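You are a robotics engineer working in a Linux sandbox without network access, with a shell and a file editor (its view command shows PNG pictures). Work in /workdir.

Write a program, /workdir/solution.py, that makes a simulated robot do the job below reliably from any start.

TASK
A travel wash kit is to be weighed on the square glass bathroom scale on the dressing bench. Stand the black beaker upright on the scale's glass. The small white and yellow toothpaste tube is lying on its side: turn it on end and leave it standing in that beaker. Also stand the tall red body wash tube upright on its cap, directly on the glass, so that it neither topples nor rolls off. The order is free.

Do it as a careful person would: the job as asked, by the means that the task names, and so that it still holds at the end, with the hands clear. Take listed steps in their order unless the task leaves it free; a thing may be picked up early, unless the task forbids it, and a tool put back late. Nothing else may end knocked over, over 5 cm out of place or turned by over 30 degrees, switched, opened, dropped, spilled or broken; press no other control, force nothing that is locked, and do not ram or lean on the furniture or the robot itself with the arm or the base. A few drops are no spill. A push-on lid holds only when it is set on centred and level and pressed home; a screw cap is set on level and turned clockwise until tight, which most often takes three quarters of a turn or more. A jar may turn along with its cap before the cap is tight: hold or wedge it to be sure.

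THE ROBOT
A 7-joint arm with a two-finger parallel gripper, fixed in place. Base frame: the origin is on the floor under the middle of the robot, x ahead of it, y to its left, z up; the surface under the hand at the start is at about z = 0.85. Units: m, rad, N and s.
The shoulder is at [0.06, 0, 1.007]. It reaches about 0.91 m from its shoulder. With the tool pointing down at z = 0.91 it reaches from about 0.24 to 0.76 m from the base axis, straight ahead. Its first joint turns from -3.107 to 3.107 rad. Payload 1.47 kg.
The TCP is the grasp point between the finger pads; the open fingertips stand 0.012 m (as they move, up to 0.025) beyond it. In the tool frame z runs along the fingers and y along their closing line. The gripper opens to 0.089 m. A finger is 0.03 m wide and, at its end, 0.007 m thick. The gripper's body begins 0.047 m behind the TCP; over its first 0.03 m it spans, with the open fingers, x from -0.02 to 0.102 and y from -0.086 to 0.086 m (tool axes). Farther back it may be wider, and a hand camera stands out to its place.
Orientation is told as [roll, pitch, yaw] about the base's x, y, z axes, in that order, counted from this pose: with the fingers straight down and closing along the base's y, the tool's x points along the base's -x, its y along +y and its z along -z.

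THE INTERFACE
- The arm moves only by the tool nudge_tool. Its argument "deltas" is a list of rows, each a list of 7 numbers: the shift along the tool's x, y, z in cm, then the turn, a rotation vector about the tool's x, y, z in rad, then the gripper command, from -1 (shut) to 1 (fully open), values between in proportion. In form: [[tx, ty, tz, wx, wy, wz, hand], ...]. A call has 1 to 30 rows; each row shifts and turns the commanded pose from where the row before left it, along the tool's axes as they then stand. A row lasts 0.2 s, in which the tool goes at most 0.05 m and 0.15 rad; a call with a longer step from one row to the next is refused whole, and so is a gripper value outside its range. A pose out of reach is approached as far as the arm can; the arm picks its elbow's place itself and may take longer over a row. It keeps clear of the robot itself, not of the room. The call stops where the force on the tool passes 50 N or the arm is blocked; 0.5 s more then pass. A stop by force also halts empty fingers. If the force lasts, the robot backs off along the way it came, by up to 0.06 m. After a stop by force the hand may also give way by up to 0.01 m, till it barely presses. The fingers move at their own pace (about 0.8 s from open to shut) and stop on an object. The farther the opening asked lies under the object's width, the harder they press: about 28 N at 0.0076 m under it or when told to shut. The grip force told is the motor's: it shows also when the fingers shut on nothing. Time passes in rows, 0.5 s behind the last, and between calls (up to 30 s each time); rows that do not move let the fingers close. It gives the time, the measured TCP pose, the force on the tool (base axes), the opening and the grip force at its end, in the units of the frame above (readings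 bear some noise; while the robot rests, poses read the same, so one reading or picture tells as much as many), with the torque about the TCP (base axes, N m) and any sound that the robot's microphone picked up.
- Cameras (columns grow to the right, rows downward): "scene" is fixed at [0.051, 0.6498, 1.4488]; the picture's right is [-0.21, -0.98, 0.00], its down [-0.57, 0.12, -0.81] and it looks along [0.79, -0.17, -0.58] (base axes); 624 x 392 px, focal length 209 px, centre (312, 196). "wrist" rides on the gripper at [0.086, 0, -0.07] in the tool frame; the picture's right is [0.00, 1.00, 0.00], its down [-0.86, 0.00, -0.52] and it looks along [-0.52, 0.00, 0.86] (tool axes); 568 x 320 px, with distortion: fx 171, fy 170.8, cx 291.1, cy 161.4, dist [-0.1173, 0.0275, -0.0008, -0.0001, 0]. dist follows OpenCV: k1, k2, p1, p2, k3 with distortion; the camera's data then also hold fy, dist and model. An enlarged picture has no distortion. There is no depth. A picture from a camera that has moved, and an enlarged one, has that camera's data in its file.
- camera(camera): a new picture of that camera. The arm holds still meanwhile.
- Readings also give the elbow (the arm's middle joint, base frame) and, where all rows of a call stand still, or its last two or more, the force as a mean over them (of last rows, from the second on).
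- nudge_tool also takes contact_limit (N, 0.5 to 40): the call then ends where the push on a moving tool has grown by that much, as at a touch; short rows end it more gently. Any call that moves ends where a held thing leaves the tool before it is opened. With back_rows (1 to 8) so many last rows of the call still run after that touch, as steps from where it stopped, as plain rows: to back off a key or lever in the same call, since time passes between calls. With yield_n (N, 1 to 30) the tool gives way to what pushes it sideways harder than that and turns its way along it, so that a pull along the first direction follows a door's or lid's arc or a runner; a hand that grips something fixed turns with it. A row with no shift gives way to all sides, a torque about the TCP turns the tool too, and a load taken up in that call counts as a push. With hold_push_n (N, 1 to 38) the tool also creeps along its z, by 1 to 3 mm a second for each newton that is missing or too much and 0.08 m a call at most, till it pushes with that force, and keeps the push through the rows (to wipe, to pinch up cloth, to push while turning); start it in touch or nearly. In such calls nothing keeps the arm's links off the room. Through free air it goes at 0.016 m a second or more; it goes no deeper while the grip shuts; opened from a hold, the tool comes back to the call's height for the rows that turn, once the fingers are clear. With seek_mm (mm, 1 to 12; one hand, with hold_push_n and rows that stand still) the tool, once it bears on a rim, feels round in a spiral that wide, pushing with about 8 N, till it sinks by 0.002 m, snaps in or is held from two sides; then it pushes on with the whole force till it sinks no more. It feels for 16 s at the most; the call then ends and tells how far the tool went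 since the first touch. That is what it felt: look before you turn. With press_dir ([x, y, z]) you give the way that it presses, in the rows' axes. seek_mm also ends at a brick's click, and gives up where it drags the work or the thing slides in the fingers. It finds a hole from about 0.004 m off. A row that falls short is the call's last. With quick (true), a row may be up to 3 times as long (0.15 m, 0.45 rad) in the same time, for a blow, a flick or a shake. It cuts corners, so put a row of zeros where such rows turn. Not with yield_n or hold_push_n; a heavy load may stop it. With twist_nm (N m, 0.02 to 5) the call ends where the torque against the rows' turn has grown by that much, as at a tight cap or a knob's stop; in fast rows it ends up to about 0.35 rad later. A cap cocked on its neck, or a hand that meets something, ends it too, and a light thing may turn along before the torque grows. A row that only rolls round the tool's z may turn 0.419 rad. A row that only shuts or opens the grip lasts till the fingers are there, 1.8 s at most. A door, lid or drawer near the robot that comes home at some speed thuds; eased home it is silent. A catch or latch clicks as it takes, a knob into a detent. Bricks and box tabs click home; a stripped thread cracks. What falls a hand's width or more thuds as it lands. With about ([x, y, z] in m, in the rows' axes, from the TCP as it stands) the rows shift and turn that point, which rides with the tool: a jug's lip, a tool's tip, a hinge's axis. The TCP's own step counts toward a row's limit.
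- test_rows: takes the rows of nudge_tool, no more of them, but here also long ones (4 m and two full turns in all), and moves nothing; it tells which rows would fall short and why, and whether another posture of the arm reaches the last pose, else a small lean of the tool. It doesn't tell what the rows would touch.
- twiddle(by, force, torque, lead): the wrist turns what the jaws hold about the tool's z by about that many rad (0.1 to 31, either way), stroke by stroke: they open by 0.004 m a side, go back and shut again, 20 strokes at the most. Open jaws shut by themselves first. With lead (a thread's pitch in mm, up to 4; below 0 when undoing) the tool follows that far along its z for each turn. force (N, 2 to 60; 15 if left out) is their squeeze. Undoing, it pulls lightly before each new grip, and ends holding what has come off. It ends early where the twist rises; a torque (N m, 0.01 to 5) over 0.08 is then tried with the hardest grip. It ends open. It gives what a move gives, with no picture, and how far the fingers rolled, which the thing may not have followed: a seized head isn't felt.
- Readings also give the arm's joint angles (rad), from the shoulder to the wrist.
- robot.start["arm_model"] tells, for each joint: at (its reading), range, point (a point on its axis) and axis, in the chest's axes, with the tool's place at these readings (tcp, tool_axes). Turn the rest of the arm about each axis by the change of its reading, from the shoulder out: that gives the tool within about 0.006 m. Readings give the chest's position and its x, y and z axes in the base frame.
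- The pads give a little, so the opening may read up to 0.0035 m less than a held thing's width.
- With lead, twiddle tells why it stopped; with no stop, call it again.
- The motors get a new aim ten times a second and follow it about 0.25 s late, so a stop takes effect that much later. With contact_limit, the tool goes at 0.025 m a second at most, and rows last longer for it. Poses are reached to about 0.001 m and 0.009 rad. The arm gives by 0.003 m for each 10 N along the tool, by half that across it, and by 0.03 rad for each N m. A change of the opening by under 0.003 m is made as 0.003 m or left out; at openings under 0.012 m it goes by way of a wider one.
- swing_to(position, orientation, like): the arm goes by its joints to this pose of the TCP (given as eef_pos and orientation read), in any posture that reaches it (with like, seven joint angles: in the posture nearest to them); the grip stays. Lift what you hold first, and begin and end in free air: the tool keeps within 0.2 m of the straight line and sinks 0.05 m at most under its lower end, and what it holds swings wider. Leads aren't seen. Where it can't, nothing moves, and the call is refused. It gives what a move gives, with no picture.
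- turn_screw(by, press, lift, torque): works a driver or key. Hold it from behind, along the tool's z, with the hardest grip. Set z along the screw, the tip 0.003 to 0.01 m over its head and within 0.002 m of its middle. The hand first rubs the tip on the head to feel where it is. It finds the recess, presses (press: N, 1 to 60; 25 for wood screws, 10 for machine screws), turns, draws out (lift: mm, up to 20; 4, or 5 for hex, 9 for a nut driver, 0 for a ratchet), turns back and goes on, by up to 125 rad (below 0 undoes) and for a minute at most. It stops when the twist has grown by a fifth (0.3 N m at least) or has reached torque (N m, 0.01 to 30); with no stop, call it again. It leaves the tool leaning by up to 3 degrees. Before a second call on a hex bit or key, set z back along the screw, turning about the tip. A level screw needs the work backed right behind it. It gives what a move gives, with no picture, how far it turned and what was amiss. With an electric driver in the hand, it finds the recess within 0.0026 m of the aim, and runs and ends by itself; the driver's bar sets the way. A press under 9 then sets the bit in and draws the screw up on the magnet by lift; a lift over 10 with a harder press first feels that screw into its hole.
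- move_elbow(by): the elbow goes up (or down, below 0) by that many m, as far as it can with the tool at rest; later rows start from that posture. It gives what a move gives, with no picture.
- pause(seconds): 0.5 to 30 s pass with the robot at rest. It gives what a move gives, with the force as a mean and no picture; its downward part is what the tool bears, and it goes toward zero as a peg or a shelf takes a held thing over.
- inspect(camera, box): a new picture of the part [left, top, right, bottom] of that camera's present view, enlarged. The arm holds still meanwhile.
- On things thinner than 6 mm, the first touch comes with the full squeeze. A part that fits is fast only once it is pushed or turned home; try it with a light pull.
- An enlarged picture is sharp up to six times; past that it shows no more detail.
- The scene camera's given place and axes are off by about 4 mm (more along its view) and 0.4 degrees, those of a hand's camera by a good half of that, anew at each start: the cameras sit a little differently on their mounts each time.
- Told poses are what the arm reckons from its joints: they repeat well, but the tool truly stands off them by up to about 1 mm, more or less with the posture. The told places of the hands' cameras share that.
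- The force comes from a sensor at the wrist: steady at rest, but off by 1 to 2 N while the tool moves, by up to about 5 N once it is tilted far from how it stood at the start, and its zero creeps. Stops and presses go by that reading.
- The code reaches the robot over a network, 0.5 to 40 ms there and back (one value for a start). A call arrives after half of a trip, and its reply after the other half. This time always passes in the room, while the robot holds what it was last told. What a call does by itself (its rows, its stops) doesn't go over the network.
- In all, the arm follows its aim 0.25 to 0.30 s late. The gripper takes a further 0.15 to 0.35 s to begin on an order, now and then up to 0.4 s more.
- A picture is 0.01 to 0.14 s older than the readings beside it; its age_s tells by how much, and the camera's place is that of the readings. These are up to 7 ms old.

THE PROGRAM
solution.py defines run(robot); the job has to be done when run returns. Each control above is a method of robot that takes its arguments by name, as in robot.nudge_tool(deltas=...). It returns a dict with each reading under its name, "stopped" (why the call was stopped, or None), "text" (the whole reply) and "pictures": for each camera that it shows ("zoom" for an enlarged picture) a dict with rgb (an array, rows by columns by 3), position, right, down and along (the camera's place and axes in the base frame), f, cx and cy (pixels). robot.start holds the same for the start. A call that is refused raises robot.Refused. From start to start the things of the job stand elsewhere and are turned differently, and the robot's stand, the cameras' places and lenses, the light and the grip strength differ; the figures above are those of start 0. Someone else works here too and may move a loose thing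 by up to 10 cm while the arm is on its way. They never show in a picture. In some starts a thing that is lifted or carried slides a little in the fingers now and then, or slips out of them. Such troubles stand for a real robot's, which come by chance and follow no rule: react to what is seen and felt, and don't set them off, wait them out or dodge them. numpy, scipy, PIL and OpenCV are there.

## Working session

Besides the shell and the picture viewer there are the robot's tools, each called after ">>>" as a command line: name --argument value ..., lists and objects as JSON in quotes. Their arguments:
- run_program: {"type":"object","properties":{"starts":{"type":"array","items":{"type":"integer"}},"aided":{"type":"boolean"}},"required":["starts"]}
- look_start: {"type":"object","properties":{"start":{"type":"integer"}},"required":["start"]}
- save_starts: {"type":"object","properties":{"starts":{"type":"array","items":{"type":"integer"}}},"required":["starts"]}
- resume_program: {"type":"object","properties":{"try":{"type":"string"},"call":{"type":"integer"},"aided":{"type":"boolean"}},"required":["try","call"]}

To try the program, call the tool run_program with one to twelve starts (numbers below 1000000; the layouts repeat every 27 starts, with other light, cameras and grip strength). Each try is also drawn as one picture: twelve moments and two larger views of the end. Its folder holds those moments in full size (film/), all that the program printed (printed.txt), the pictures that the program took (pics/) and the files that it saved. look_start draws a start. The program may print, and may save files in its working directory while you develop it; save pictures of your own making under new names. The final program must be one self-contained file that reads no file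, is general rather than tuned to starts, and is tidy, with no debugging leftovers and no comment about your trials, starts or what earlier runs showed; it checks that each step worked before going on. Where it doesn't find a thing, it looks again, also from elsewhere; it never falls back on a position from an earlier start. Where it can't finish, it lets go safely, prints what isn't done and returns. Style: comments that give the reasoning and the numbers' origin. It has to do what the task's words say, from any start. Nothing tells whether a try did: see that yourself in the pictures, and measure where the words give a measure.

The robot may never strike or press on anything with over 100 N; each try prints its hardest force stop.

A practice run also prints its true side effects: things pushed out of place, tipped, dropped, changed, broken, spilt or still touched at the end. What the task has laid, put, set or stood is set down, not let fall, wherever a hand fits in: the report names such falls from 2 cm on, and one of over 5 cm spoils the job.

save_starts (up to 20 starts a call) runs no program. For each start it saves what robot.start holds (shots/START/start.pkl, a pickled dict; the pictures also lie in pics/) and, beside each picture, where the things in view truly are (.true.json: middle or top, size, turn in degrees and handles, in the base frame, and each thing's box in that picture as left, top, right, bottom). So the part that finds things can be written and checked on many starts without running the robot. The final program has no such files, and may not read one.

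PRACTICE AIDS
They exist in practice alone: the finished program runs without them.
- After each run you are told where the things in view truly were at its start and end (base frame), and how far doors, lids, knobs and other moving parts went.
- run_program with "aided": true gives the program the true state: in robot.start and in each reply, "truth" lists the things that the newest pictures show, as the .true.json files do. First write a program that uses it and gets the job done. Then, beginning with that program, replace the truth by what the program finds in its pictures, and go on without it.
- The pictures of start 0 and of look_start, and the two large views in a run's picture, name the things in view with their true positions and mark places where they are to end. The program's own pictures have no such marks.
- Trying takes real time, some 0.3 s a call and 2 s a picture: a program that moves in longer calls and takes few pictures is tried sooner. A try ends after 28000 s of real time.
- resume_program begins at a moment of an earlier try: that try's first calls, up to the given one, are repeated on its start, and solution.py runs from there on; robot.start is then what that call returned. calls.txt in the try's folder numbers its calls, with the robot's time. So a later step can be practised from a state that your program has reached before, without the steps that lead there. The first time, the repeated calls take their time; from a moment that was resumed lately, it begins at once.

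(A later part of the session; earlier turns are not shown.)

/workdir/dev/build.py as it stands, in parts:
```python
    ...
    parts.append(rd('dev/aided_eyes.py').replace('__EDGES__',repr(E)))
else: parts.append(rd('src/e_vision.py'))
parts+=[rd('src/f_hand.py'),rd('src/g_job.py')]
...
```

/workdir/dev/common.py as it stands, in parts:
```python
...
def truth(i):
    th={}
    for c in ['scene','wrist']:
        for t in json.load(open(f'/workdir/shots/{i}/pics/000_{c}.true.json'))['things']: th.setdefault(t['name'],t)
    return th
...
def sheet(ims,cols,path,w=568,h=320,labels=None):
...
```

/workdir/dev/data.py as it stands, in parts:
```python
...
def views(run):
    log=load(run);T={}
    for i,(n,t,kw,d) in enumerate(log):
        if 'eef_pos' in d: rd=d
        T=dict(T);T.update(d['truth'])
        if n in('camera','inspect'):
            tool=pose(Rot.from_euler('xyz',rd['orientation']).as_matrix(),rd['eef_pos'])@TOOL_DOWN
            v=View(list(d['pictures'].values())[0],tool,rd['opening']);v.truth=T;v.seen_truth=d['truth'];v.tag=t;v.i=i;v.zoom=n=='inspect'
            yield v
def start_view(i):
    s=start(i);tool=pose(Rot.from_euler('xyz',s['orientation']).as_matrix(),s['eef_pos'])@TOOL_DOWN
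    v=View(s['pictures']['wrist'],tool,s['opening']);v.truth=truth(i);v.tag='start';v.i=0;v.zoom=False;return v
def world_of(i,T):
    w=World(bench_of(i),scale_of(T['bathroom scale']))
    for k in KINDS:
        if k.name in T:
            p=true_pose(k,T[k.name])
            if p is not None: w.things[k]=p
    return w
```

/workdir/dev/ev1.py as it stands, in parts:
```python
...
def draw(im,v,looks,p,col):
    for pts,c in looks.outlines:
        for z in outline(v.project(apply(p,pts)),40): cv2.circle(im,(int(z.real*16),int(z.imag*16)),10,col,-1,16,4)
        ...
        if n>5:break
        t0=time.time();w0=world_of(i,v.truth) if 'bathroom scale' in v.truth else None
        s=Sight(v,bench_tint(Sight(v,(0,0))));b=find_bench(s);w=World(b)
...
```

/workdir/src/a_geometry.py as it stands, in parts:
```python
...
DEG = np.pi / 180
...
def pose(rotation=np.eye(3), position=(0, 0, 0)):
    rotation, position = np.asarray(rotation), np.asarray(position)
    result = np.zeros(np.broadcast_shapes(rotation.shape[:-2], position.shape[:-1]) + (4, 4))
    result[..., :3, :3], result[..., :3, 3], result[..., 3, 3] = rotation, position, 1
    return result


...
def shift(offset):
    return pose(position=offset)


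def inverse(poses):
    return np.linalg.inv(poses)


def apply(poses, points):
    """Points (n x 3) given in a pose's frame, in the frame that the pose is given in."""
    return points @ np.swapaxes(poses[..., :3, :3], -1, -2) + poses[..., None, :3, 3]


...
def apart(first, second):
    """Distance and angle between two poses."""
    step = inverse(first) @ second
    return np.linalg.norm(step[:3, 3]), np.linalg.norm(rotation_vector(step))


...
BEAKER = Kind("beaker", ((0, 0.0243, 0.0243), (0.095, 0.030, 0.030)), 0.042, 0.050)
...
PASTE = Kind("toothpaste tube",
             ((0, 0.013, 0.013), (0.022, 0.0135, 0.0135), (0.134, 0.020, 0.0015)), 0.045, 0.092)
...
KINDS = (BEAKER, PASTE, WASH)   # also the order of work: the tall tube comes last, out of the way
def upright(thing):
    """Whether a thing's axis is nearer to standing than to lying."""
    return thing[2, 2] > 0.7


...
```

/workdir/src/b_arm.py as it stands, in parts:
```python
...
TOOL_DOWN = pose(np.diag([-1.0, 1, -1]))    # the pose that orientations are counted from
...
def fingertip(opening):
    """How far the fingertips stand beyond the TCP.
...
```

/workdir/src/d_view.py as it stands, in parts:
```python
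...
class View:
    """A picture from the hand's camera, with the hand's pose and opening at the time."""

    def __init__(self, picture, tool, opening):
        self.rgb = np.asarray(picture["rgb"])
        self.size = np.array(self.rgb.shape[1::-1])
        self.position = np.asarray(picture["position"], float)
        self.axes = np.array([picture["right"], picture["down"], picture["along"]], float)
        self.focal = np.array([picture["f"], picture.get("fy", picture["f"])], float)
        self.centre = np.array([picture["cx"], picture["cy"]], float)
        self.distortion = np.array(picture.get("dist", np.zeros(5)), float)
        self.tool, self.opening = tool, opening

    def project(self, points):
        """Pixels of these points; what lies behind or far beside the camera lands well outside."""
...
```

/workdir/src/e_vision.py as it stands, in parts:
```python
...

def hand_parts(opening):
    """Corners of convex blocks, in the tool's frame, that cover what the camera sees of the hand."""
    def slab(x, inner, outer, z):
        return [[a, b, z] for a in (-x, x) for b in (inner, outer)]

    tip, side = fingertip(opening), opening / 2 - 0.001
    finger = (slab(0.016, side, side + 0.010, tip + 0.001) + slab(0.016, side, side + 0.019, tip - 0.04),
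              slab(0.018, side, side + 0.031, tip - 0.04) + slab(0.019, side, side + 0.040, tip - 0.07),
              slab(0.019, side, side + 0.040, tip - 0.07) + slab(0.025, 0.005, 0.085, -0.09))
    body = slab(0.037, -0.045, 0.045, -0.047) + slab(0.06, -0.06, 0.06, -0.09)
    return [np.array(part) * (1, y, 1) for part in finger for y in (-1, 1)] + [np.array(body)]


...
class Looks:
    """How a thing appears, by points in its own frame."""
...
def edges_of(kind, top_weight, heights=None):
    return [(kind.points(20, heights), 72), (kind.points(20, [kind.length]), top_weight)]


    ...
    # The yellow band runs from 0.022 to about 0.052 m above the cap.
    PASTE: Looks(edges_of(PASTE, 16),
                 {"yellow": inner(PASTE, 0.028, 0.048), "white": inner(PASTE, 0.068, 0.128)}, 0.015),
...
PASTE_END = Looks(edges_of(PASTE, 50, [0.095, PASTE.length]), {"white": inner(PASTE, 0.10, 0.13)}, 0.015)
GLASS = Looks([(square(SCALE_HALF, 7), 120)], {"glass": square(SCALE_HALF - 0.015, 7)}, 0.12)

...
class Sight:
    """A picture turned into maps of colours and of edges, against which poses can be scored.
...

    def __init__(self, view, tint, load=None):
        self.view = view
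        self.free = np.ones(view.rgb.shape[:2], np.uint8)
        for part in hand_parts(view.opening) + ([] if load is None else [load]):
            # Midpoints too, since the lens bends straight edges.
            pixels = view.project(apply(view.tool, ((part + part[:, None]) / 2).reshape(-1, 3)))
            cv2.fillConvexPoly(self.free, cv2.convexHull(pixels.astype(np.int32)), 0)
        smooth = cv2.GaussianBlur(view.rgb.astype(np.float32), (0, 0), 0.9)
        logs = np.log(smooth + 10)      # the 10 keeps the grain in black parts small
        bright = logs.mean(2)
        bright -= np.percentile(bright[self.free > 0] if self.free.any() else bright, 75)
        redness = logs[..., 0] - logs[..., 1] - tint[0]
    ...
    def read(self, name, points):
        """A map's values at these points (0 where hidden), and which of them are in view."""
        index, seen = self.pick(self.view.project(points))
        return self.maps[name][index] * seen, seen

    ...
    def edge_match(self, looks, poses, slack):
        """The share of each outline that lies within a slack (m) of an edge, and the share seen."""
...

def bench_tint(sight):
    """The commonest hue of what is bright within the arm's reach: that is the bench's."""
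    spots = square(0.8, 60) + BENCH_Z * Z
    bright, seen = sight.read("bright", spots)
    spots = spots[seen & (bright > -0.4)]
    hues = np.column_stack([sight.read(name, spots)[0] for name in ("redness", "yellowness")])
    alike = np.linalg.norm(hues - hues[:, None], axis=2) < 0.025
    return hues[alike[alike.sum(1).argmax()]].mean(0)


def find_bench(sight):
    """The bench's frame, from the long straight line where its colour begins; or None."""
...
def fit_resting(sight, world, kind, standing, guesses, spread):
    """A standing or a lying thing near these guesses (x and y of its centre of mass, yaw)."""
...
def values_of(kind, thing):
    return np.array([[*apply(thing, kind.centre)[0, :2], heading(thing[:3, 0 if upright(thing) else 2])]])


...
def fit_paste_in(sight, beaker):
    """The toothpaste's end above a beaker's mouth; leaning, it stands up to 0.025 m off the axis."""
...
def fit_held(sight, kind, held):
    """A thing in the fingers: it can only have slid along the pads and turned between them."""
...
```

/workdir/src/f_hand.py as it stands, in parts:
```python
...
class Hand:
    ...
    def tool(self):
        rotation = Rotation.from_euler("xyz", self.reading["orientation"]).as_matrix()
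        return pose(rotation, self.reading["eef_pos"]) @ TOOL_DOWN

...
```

View /workdir/v/a.png

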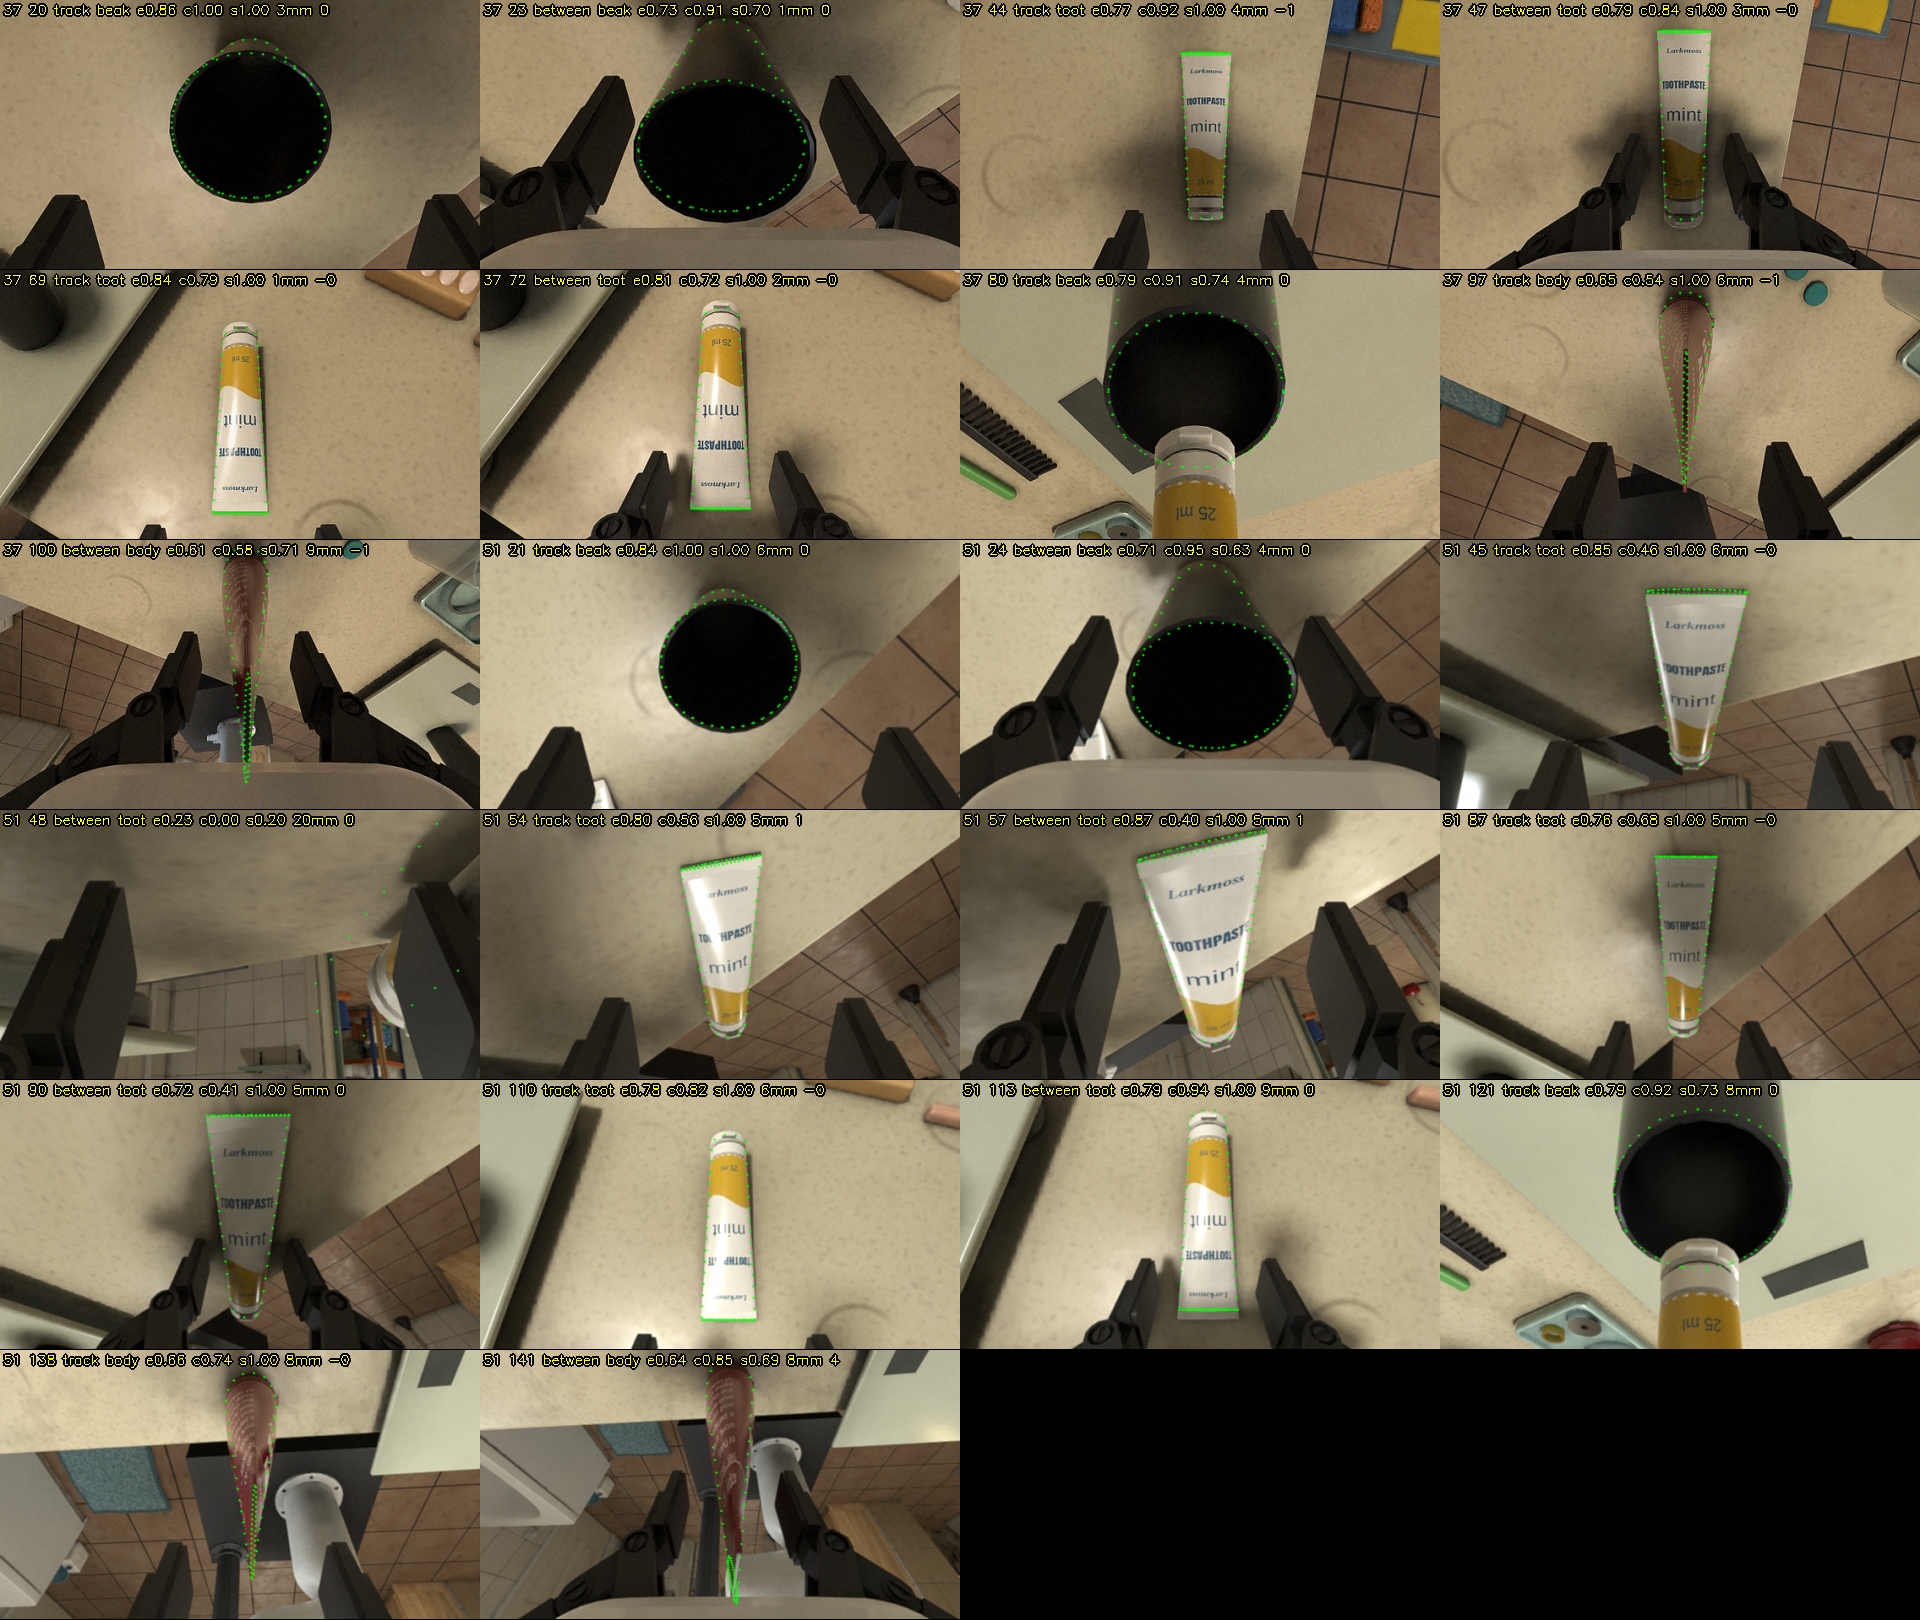

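```bash
cd /workdir/dev && cat > t7.py <<'E'
from ev1 import *
ims=[]
for r,idx in(('37',23),('51',24),('28',26),('31',26)):
    for v in views('start'+r):
        if v.i==idx:
            im=(255*(v.rgb/255)**.45).astype('u1');im=cv2.resize(im,None,fx=4,fy=4,interpolation=cv2.INTER_CUBIC)
            tip,side=fingertip(v.opening),v.opening/2
            for sg in(-1,1):
              for x in(-.015,.015):
                for y in(0,.007):
                  for z in(0,.03):
                    p=(v.project(apply(v.tool,np.array([[x,sg*(side+y),tip-z]])))[0]+.5)*4
                    cv2.circle(im,tuple(p.astype(int)),4,(0,255,0) if z==0 else (255,0,0),-1)
            ims+=[im[250:1150,100:800],im[250:1150,1500:2200]]
            print(r,v.opening,apply(inverse(v.tool),v.position[None]),v.centre,v.focal)
sheet(ims,4,'/workdir/v/a.png',467,600)
E
python t7.py
```

```text
37 0.0887 [[ 0.086 -0.    -0.072]] [289.9  43.9] [285.3 285.3]
51 0.0887 [[ 0.086 -0.    -0.071]] [282.2  47. ] [271.6 271.6]
28 0.0888 [[ 0.086  0.    -0.071]] [283.1  73. ] [263.3 263.3]
31 0.0887 [[ 0.086 -0.001 -0.071]] [291.2  70.9] [260.5 260.5]
```

View /workdir/v/a.png

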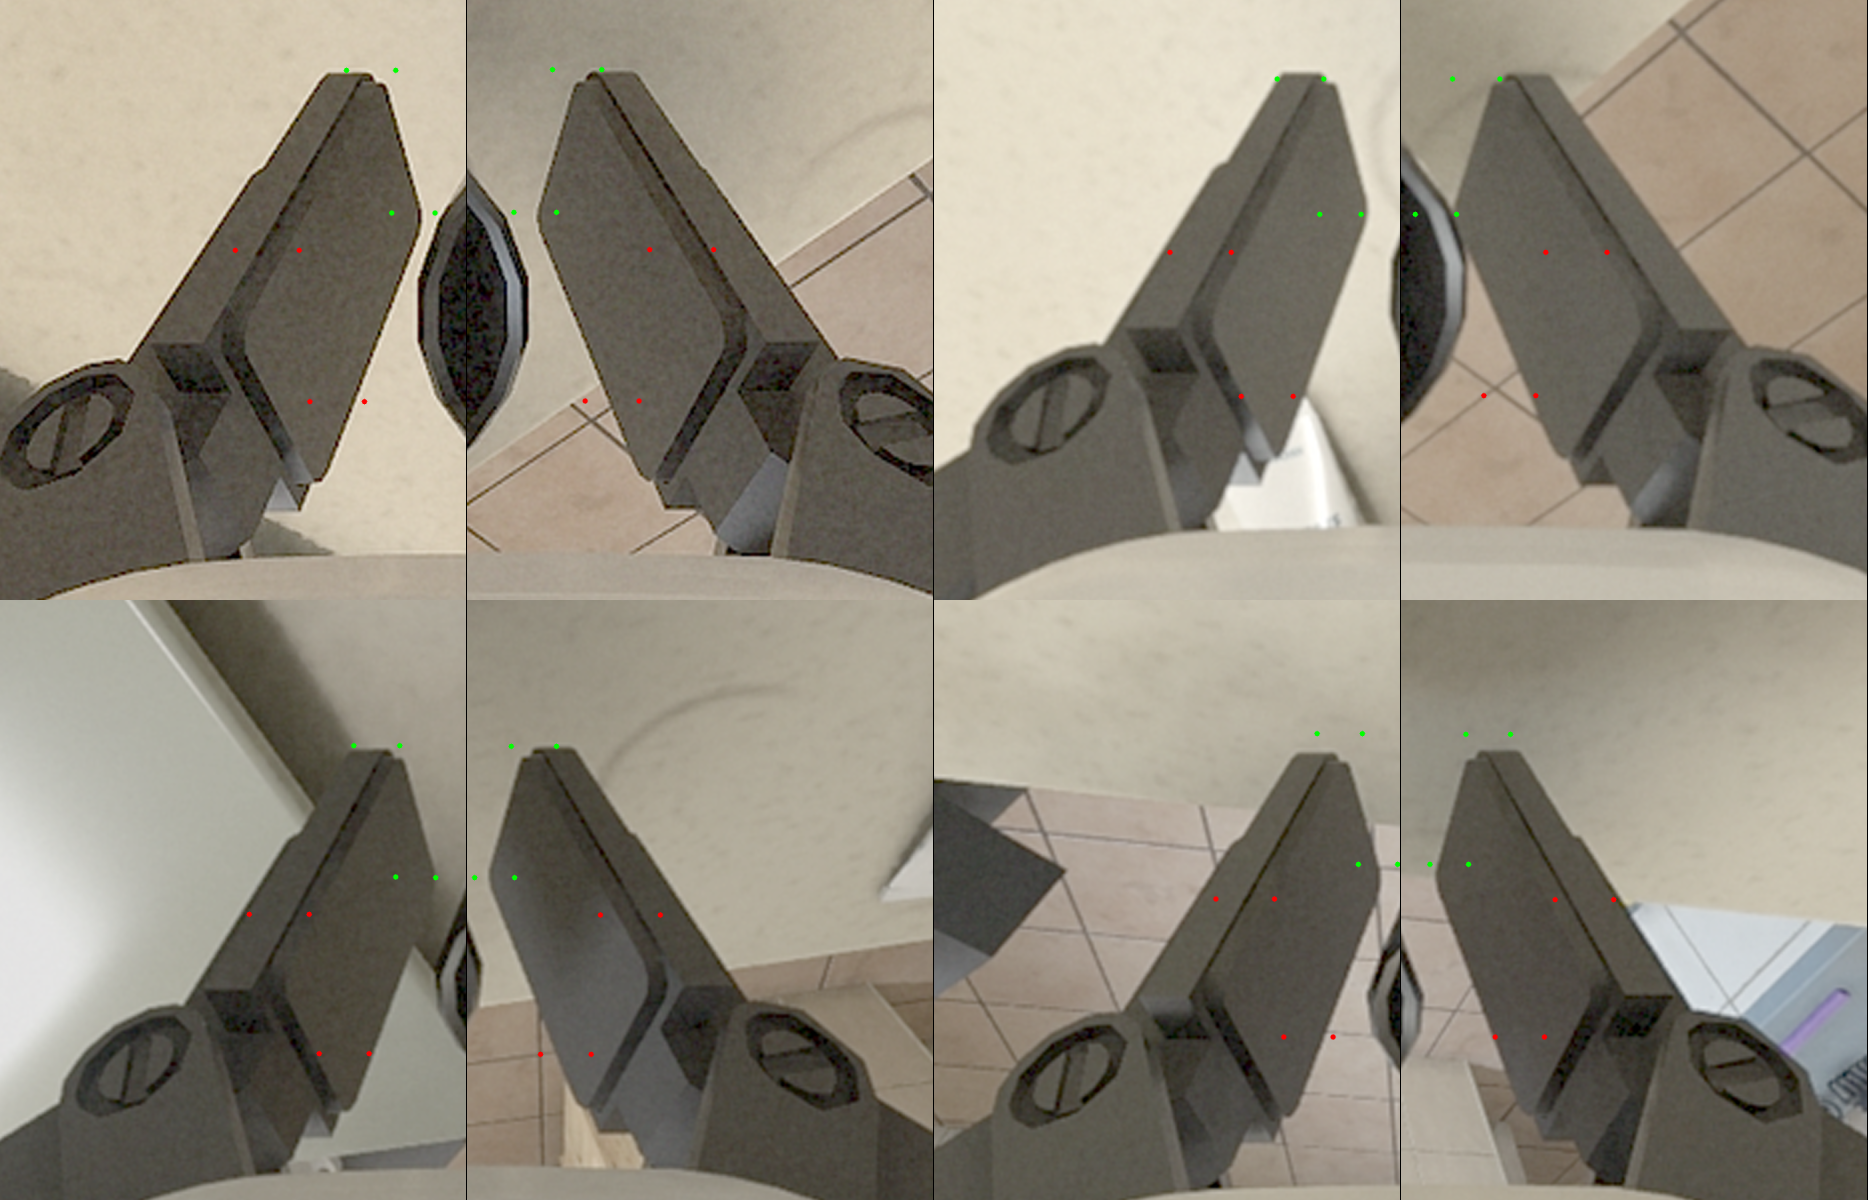

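```bash
cd /workdir/dev && cat > t8.py <<'E'
from ev1 import *
V=[start_view(i) for i in range(27)]
for r in('28','31','37','51'): V+=[v for v in views('start'+r) if v.tag=='survey'][:3]
hp=hand_parts
import data
data.hand_parts=lambda o:[]
S=[Sight(v,(.08,.2)) for v in V]
def looks(p):
    xn,xf,yi,yo,yo2,yi2=p
    f=np.array([[xn,yi,.012],[xn,yo,.012],[xf,yi2,.012],[xf,yi2,-.02],[xn,yo2,-.025]])
    return Looks([(f,40),(f*(1,-1,1),40)],{'black':np.array([[0,y,z] for y in(-.048,.048) for z in(0,-.01)])},1)
p=np.array([.015,-.015,.047,.054,.055,.047])
rng=np.random.default_rng(0)
for it in range(4):
    F=[s.fit(looks(p),lambda x:s.view.tool@shift(x),np.zeros((1,3)),np.ones(3),.003) for s in S]
    O=np.array([(inverse(s.view.tool)@f.pose)[:3,3] for s,f in zip(S,F)]);m=O[:27].mean(0)
    print(p*1000,m*1000,O[:27].std(0)*1000,np.mean([f.edges for f in F]),min(f.edges for f in F))
    if it==3: break
    P=[f.pose@shift(-m) for f in F];p[:2]+=m[0]
    sd=.0012
    for k in range(5):
        c=p+sd*rng.standard_normal((24,6));c[0]=p
        v=[sum(s.edge_match(looks(z),q[None],.001)[0][0] for s,q in zip(S[::2],P[::2])) for z in c]
        p=c[np.argsort(v)[-4:]].mean(0);sd*=.7
print(np.round(O[27:]*1000,1).reshape(4,9))
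ims=[]
for s,f in list(zip(S,F))[:12]:
    im=s.view.rgb.copy();draw(im,s.view,looks(p),f.pose,(0,255,0));ims.append(im[165:290,160:420])
sheet(ims,3,'/workdir/v/a.png',520,250)
E
python t8.py
```

```text
[ 15. -15.  47.  54.  55.  47.] [-2.585 -0.345 -0.241] [1.775 1.337 2.127] 0.74081137084472 0.6626046243935554
[ 12.404 -17.431  46.902  53.995  55.324  46.49 ] [ 0.04  -0.354 -0.498] [1.738 1.317 2.139] 0.7473540684495258 0.6675544796938777
[ 12.203 -18.179  46.515  54.71   55.294  46.94 ] [-0.041 -0.358 -0.285] [1.752 1.333 2.164] 0.7519900211111862 0.6755472319745541
[ 11.788 -18.018  46.287  54.869  55.581  46.745] [ 0.139 -0.344 -0.292] [1.776 1.372 2.158] 0.7478709681402682 0.6747901405668617
[[ 0.5  0.8  1.1  0.7  1.2  0.6  0.7  1.5  0.7]
 [-0.3 -0.7 -1.1 -0.8 -0.7 -1.2 -0.1 -0.8 -1.4]
 [ 3.5  1.2 -2.3  4.   0.7 -2.3  3.6 -0.2 -1.8]
 [ 3.9  4.1 -0.1  3.8  4.2 -1.   3.8  3.8 -1.1]]
```

View /workdir/v/a.png

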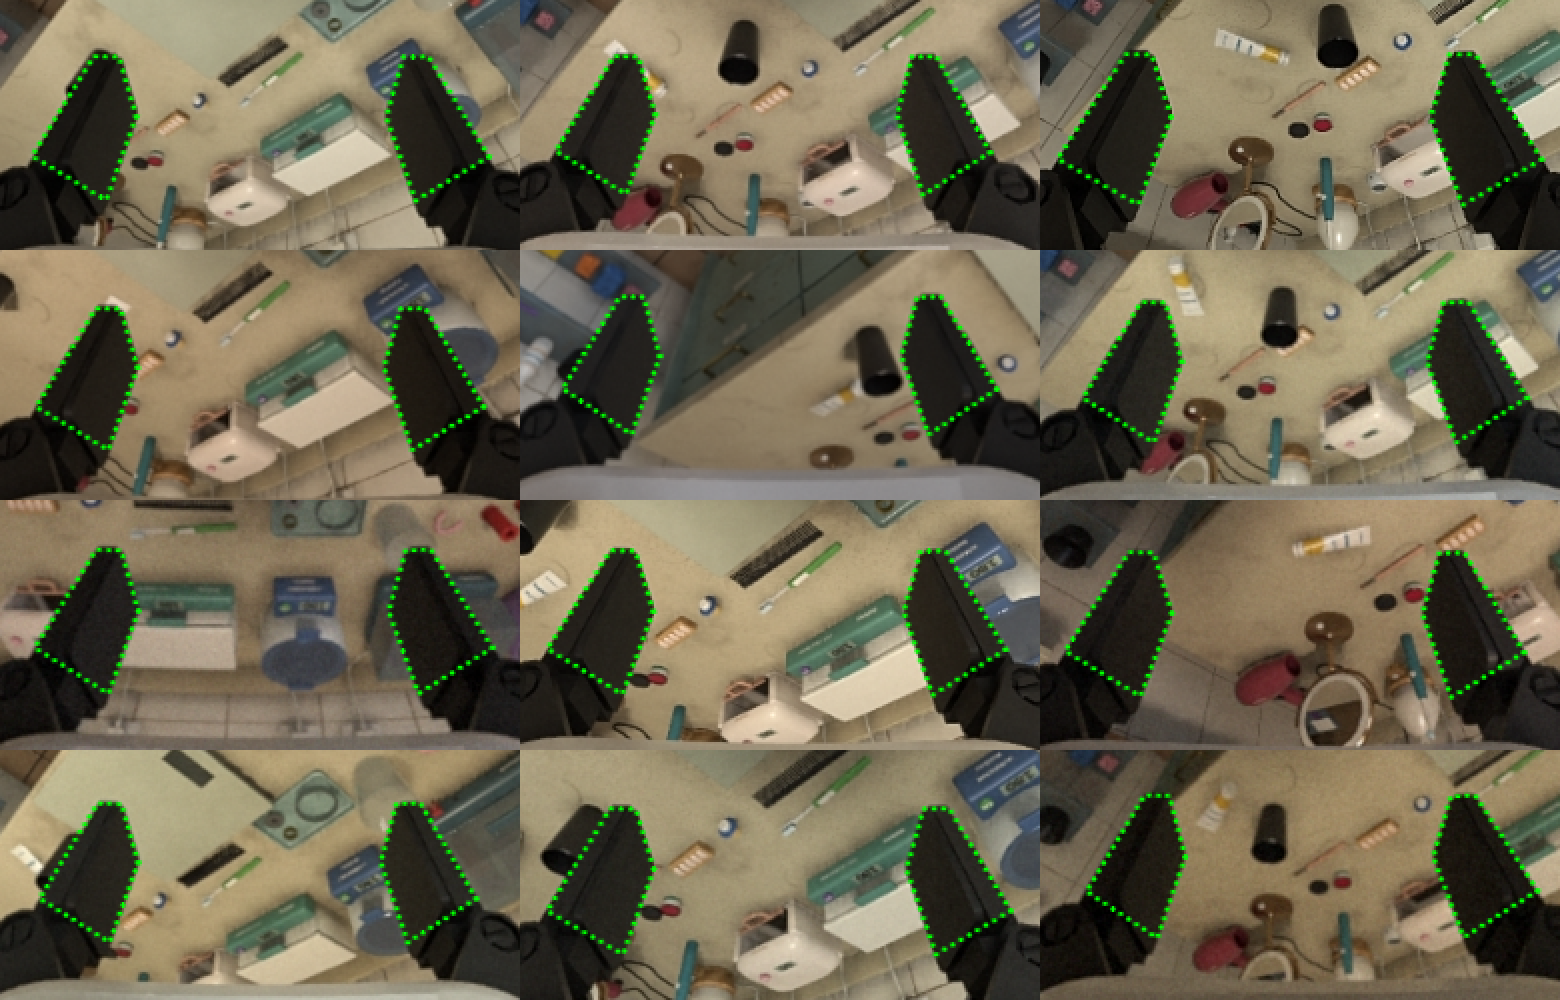

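```bash
cd /workdir && python - <<'E'
p='src/e_vision.py';s=open(p).read()
s=s.replace('''def hand_parts(opening):''','''def hand_parts(opening):''')
s=s.replace('''GLASS = Looks(''','''# The ends of the open fingers, in the tool's frame, as measured in pictures.
FINGER_END = np.array([[0.015, 0.0446, 0.009], [0.015, 0.0525, 0.009], [-0.0142, 0.0446, 0.009],
                       [-0.0142, 0.0446, -0.022], [0.015, 0.0533, -0.027]])
FINGERS = Looks([(FINGER_END, 40), (FINGER_END * (1, -1, 1), 40)],
                {"black": np.array([[0, -0.046, 0], [0, 0.046, 0]])}, np.inf)
GLASS = Looks(''')
s=s.replace('''    def __init__(self, view, tint, load=None):
        self.view = view''','''    def __init__(self, view, tint, hiding=()):
        """The hiding parts are convex sets of points, in the tool's frame, that block the view."""
        self.view = view''')
s=s.replace("for part in hand_parts(view.opening) + ([] if load is None else [load]):","for part in hiding:")
s=s.replace('''def bench_tint(sight):''','''def camera_error(view):
    """How far the camera sits from its told place, in the tool's frame, by the open fingers."""
    fit = Sight(view, (0, 0)).fit(FINGERS, lambda values: view.tool @ shift(values), np.zeros((1, 3)), 1, 0.003)
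    return -(inverse(view.tool) @ fit.pose)[:3, 3] if fit.edges > 0.55 else np.zeros(3)


def bench_tint(sight):''')
s=s.replace("PASTE: Looks(edges_of(PASTE, 16),","PASTE: Looks(edges_of(PASTE, 8),")
open(p,'w').write(s)
p='src/d_view.py';s=open(p).read()
s=s.replace("def __init__(self, picture, tool, opening):","def __init__(self, picture, tool, opening, error=(0, 0, 0)):")
s=s.replace('''np.asarray(picture["position"], float)''','''picture["position"] + tool[:3, :3] @ error''')
open(p,'w').write(s)
p='dev/data.py';s=open(p).read()
s=s.replace("        if n in('camera','inspect'):","""        if n=='start':
            ce=camera_error(View(d['pictures']['wrist'],pose(Rot.from_euler('xyz',rd['orientation']).as_matrix(),rd['eef_pos'])@TOOL_DOWN,rd['opening']))
        if n in('camera','inspect'):""").replace("[0],tool,rd['opening']);","[0],tool,rd['opening'],ce);")
s+='''
def SG(v,t,load=()): return Sight(v,t,hand_parts(v.opening)+list(load))
'''
open(p,'w').write(s)
E
cd dev && sed -i 's/Sight(v,/SG(v,/g' ev1.py ev2.py && python ev2.py surveyzoom,track,between 28 31 37 51 | cut -d' ' -f1- | paste - - -
```

```text
28 11 surveyz beak e0.88 c0.86 s1.00 4mm 0	28 12 surveyz toot e0.77 c0.90 s1.00 5mm 1	28 13 surveyz body e0.78 c0.85 s1.00 3mm 0
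28 17 surveyz beak e0.88 c0.90 s1.00 4mm 0	28 18 surveyz toot e0.79 c0.80 s1.00 6mm -1	28 19 surveyz body e0.80 c0.95 s1.00 2mm 1
28 23 track beak e0.90 c0.92 s1.00 3mm 0	28 26 between beak e0.80 c0.98 s0.73 2mm 0	28 47 track toot e0.82 c0.88 s1.00 3mm 1
28 50 between toot e0.81 c0.88 s1.00 2mm 1	28 59 surveyz beak e0.92 c0.91 s1.00 4mm 0	28 60 surveyz toot e0.85 c0.61 s1.00 5mm -1
28 61 surveyz body e0.78 c0.87 s1.00 3mm 0	28 65 track toot e0.87 c0.90 s0.71 1mm -1	28 68 between toot e0.86 c0.91 s0.69 1mm -1
28 161 track toot e0.88 c0.90 s0.72 1mm -1	28 212 between toot e0.86 c0.91 s0.70 1mm -1	31 11 surveyz beak e0.89 c0.81 s1.00 2mm 0
31 12 surveyz toot e0.89 c0.91 s1.00 2mm 0	31 13 surveyz body e0.77 c0.82 s1.00 6mm -2	31 17 surveyz beak e0.86 c0.91 s0.83 4mm 0
31 18 surveyz toot e0.81 c0.64 s1.00 5mm -0	31 19 surveyz body e0.87 c0.55 s1.00 1mm -0	31 23 track beak e0.88 c0.83 s1.00 1mm 0
31 26 between beak e0.76 c0.84 s0.71 1mm 0	31 40 surveyz beak e0.92 c1.00 s1.00 1mm 0	31 41 surveyz toot e0.88 c0.87 s1.00 2mm -0
31 42 surveyz body e0.79 c0.83 s1.00 2mm -1	31 47 track toot e0.79 c0.91 s1.00 2mm 0	31 50 between toot e0.77 c0.86 s1.00 1mm -0
31 74 track toot e0.83 c0.85 s1.00 1mm 0	31 77 between toot e0.83 c0.85 s1.00 1mm 0	31 84 track beak e0.88 c0.85 s0.77 0mm 0
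31 100 track body e0.68 c0.57 s1.00 2mm 1	31 103 between body e0.67 c0.64 s0.65 4mm 0	37 8 surveyz beak e0.88 c0.81 s1.00 3mm 0
37 9 surveyz toot e0.84 c0.85 s1.00 6mm -0	37 10 surveyz body e0.74 c0.86 s1.00 2mm 1	37 14 surveyz beak e0.89 c0.92 s1.00 5mm 0
37 15 surveyz toot e0.80 c0.52 s1.00 9mm -0	37 16 surveyz body e0.80 c0.84 s1.00 4mm 1	37 20 track beak e0.88 c0.98 s1.00 2mm 0
37 23 between beak e0.83 c0.93 s0.69 3mm 0	37 44 track toot e0.76 c0.98 s1.00 5mm -0	37 47 between toot e0.85 c0.91 s0.93 3mm -1
37 69 track toot e0.86 c0.84 s1.00 0mm -0	37 72 between toot e0.84 c0.82 s1.00 1mm -0	37 80 track beak e0.78 c0.91 s0.74 4mm 0
37 97 track body e0.64 c0.54 s1.00 3mm -1	37 100 between body e0.63 c0.56 s0.67 2mm -1	51 4 surveyz beak e0.87 c0.79 s1.00 2mm 0
51 5 surveyz toot e0.83 c0.95 s1.00 1mm -0	51 6 surveyz body e0.47 c0.14 s0.24 3mm -6	51 10 surveyz beak e0.84 c0.85 s0.76 2mm 0
51 11 surveyz toot e0.88 c0.00 s0.39 3mm -1	51 12 surveyz body e0.76 c0.94 s1.00 3mm 1	51 16 surveyz body e0.73 c0.79 s0.58 3mm -3
51 21 track beak e0.87 c1.00 s1.00 2mm 0	51 24 between beak e0.82 c0.94 s0.67 1mm 0	51 45 track toot e0.83 c0.47 s1.00 1mm -0
51 48 between toot e0.24 c0.00 s0.26 26mm 0	51 54 track toot e0.83 c0.56 s1.00 1mm 1	51 57 between toot e0.87 c0.45 s1.00 2mm 1
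51 87 track toot e0.78 c0.68 s1.00 1mm -0	51 90 between toot e0.77 c0.44 s1.00 1mm -0	51 110 track toot e0.82 c0.87 s1.00 2mm 0
51 113 between toot e0.82 c0.86 s1.00 2mm 0	51 121 track beak e0.84 c0.89 s0.73 2mm 0	51 138 track body e0.67 c0.74 s1.00 3mm 0
51 141 between body e0.61 c0.88 s0.64 2mm -3		
```

```bash
cd /workdir/dev && cat > ev3.py <<'E'
from ev1 import *
K={k.name:k for k in KINDS}
ims=[];lab=[]
for r in sys.argv[2:]:
    i=int(r);tint=None
    for v in views('start'+r):
        if v.tag=='survey' and tint is None:
            t=bench_tint(SG(v,(0,0)))
            if find_bench(SG(v,t)) is not None: tint=t
        if not v.zoom or tint is None or 'bathroom scale' not in v.truth or v.i>160: continue
        tag,name=v.tag.split(' ',1);k=K[name];w=world_of(i,v.truth)
        if tag=='between' and k in w.things:
            held=inverse(v.tool)@w.things[k]
        if tag=='held' and sys.argv[1]=='held' and v.opening>.01:
            s=SG(v,tint);f=fit_held(s,k,held)
            e0=s.edge_match(LOOKS[k],(v.tool@held)[None],.001)[0][0]
            d=(apply(f.pose,k.middle)[0]-v.truth[name]['centre'])*1000
            d0=(apply(v.tool@held,k.middle)[0]-v.truth[name]['centre'])*1000
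            l='%d %d %s e%.2f (%.2f) c%.2f s%.2f %s %s %.1f'%(i,v.i,name[:4],f.edges,e0,f.colour,f.seen,np.round(d).astype(int),np.round(d0).astype(int),apart(f.pose,v.tool@held)[1]/DEG);print(l)
            im=v.rgb.copy();draw(im,v,LOOKS[k],f.pose,(0,255,0));ims.append(im);lab.append(l)
        if tag=='surveyzoom' and k is BEAKER and sys.argv[1]=='in' and v.i>15:
            s=SG(v,tint);b=fit_resting(s,w,k,True,values_of(k,w.things[k]),.006);f=fit_paste_in(s,b.pose)
            l='%d %d in=%d beaker e%.2f c%.2f paste e%.2f c%.2f'%(i,v.i,PASTE in w.things and upright(w.things[PASTE]),b.edges,b.colour,f.edges,f.colour);print(l)
            im=v.rgb.copy();draw(im,v,PASTE_END,f.pose,(0,255,0));ims.append(im);lab.append(l)
if ims: sheet(ims[:28],4,'/workdir/v/a.png',480,270,lab)
E
python ev3.py in 28 31 37 51;  python ev3.py held 51 37 31 28
```

```text
28 17 in=0 beaker e0.88 c0.90 paste e0.39 c0.51
28 40 in=0 beaker e0.92 c0.89 paste e0.47 c0.28
28 59 in=0 beaker e0.92 c0.91 paste e0.46 c0.35
28 75 in=0 beaker e0.93 c0.90 paste e0.47 c0.27
28 91 in=0 beaker e0.92 c0.91 paste e0.50 c0.29
28 107 in=0 beaker e0.91 c0.90 paste e0.49 c0.29
28 123 in=0 beaker e0.92 c0.89 paste e0.47 c0.26
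28 139 in=0 beaker e0.93 c0.90 paste e0.46 c0.29
28 155 in=0 beaker e0.91 c0.90 paste e0.45 c0.29
31 17 in=0 beaker e0.87 c0.91 paste e0.33 c0.22
31 40 in=0 beaker e0.92 c1.00 paste e0.47 c0.11
31 67 in=0 beaker e0.92 c1.00 paste e0.49 c0.06
31 94 in=1 beaker e0.95 c0.70 paste e0.78 c0.65
31 118 in=1 beaker e0.94 c0.72 paste e0.78 c0.73
37 37 in=0 beaker e0.90 c0.96 paste e0.43 c0.28
37 63 in=0 beaker e0.88 c0.98 paste e0.45 c0.26
37 90 in=1 beaker e0.92 c0.72 paste e0.79 c1.00
37 116 in=1 beaker e0.93 c0.73 paste e0.78 c1.00
51 38 in=0 beaker e0.85 c0.82 paste e0.46 c0.25
51 64 in=0 beaker e0.84 c0.82 paste e0.46 c0.25
51 81 in=0 beaker e0.85 c0.82 paste e0.41 c0.30
51 103 in=0 beaker e0.84 c0.83 paste e0.32 c0.40
51 131 in=1 beaker e0.79 c0.70 paste e0.74 c1.00
51 156 in=1 beaker e0.77 c0.70 paste e0.74 c1.00
51 27 beak e0.87 (0.20) c0.92 s0.55 [ 1 -2  2] [ 0  0 11] 0.1
51 30 beak e0.83 (0.26) c0.78 s0.52 [2 1 3] [ 0  0 12] 0.0
51 33 beak e0.83 (0.28) c0.78 s0.52 [1 2 2] [ 0  0 11] 0.7
51 93 toot e0.78 (0.45) c0.51 s0.82 [-1  0 -3] [ 0  0 -5] 0.1
51 96 toot e0.80 (0.55) c0.74 s0.82 [ 2  0 -4] [ 0 -1 -4] 1.2
51 116 toot e0.79 (0.66) c0.88 s0.81 [ 3  0 -4] [ 1  0 -5] 0.6
51 119 toot e0.78 (0.65) c0.80 s0.81 [ 5  8 -2] [ 2  3 -1] 3.8
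51 125 toot e0.46 (0.31) c0.00 s0.85 [-7 -5 -3] [ 2  4 -1] 2.7
51 144 body e0.67 (0.49) c0.79 s0.63 [ 2 -1 -3] [0 1 0] 0.3
51 146 body e0.66 (0.48) c0.67 s0.61 [ 2 -3 -1] [1 0 0] 0.2
51 150 body e0.68 (0.52) c0.68 s0.60 [ 2 -3 -1] [1 0 0] 0.6
37 26 beak e0.66 (0.55) c0.87 s0.33 [-1  0 -1] [0 1 0] 0.2
37 28 beak e0.66 (0.52) c0.86 s0.33 [ 0 -1  0] [0 0 1] 0.3
37 32 beak e0.67 (0.52) c0.91 s0.34 [-1  0 -3] [0 1 0] 1.9
37 50 toot e0.84 (0.55) c0.97 s0.70 [-4  2 -4] [ 1  0 -6] 3.2
37 52 toot e0.82 (0.65) c0.87 s0.74 [ 0  4 -5] [ 1  0 -5] 4.5
37 56 toot e0.84 (0.61) c0.91 s0.70 [ 0  5 -3] [ 1  0 -6] 2.9
37 75 toot e0.82 (0.69) c0.80 s0.84 [ 0  2 -6] [ 0  1 -5] 1.2
37 78 toot e0.76 (0.58) c0.85 s0.85 [-3  7 -1] [-2  5  1] 1.7
37 84 toot e0.53 (0.37) c0.00 s0.80 [ 4 -6 -3] [-1  4  1] 0.2
37 103 body e0.64 (0.63) c0.69 s0.60 [ 0  1 -2] [0 1 1] 3.8
37 106 body e0.67 (0.67) c0.68 s0.50 [0 0 0] [1 0 1] 0.2
37 110 body e0.66 (0.55) c0.73 s0.53 [2 0 1] [1 0 1] 1.5
31 29 beak e0.70 (0.56) c0.82 s0.33 [0 1 1] [-1  0  1] 0.1
31 31 beak e0.68 (0.56) c0.90 s0.38 [ 0 -1 -2] [-1 -1  0] 0.8
31 35 beak e0.72 (0.60) c0.93 s0.39 [-1 -1 -3] [-1  0  0] 1.2
31 53 toot e0.74 (0.59) c0.94 s0.85 [-1  3 -4] [ 0  0 -5] 4.0
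31 56 toot e0.67 (0.52) c0.96 s0.85 [ 0 -4 -4] [ 0 -1 -4] 4.6
31 60 toot e0.73 (0.64) c0.95 s0.84 [ 0 -3 -4] [ 0  0 -5] 3.8
31 80 toot e0.77 (0.68) c0.80 s0.79 [ 2 -1 -4] [ 0  1 -4] 1.7
31 82 toot e0.74 (0.66) c0.92 s0.84 [ 0  9 -6] [0 5 0] 3.3
31 88 toot e0.42 (0.30) c0.00 s0.81 [ 2 -8 -1] [0 5 0] 6.0
31 106 body e0.73 (0.57) c0.77 s0.56 [-2  2 -1] [-1  0  0] 2.1
31 108 body e0.69 (0.57) c0.80 s0.65 [-1  3 -4] [ 0  1 -1] 1.8
31 112 body e0.72 (0.57) c0.81 s0.60 [-1  2 -3] [-1  1  0] 2.1
28 29 beak e0.73 (0.46) c0.97 s0.34 [1 1 1] [-1  0  0] 0.4
28 31 beak e0.65 (0.48) c0.95 s0.34 [1 1 1] [-1  0  0] 0.1
28 35 beak e0.69 (0.49) c0.97 s0.40 [-1  0 -3] [-2  0  0] 1.3
28 53 toot e0.79 (0.60) c0.84 s0.80 [ 1  2 -4] [-1  0 -5] 0.1
```

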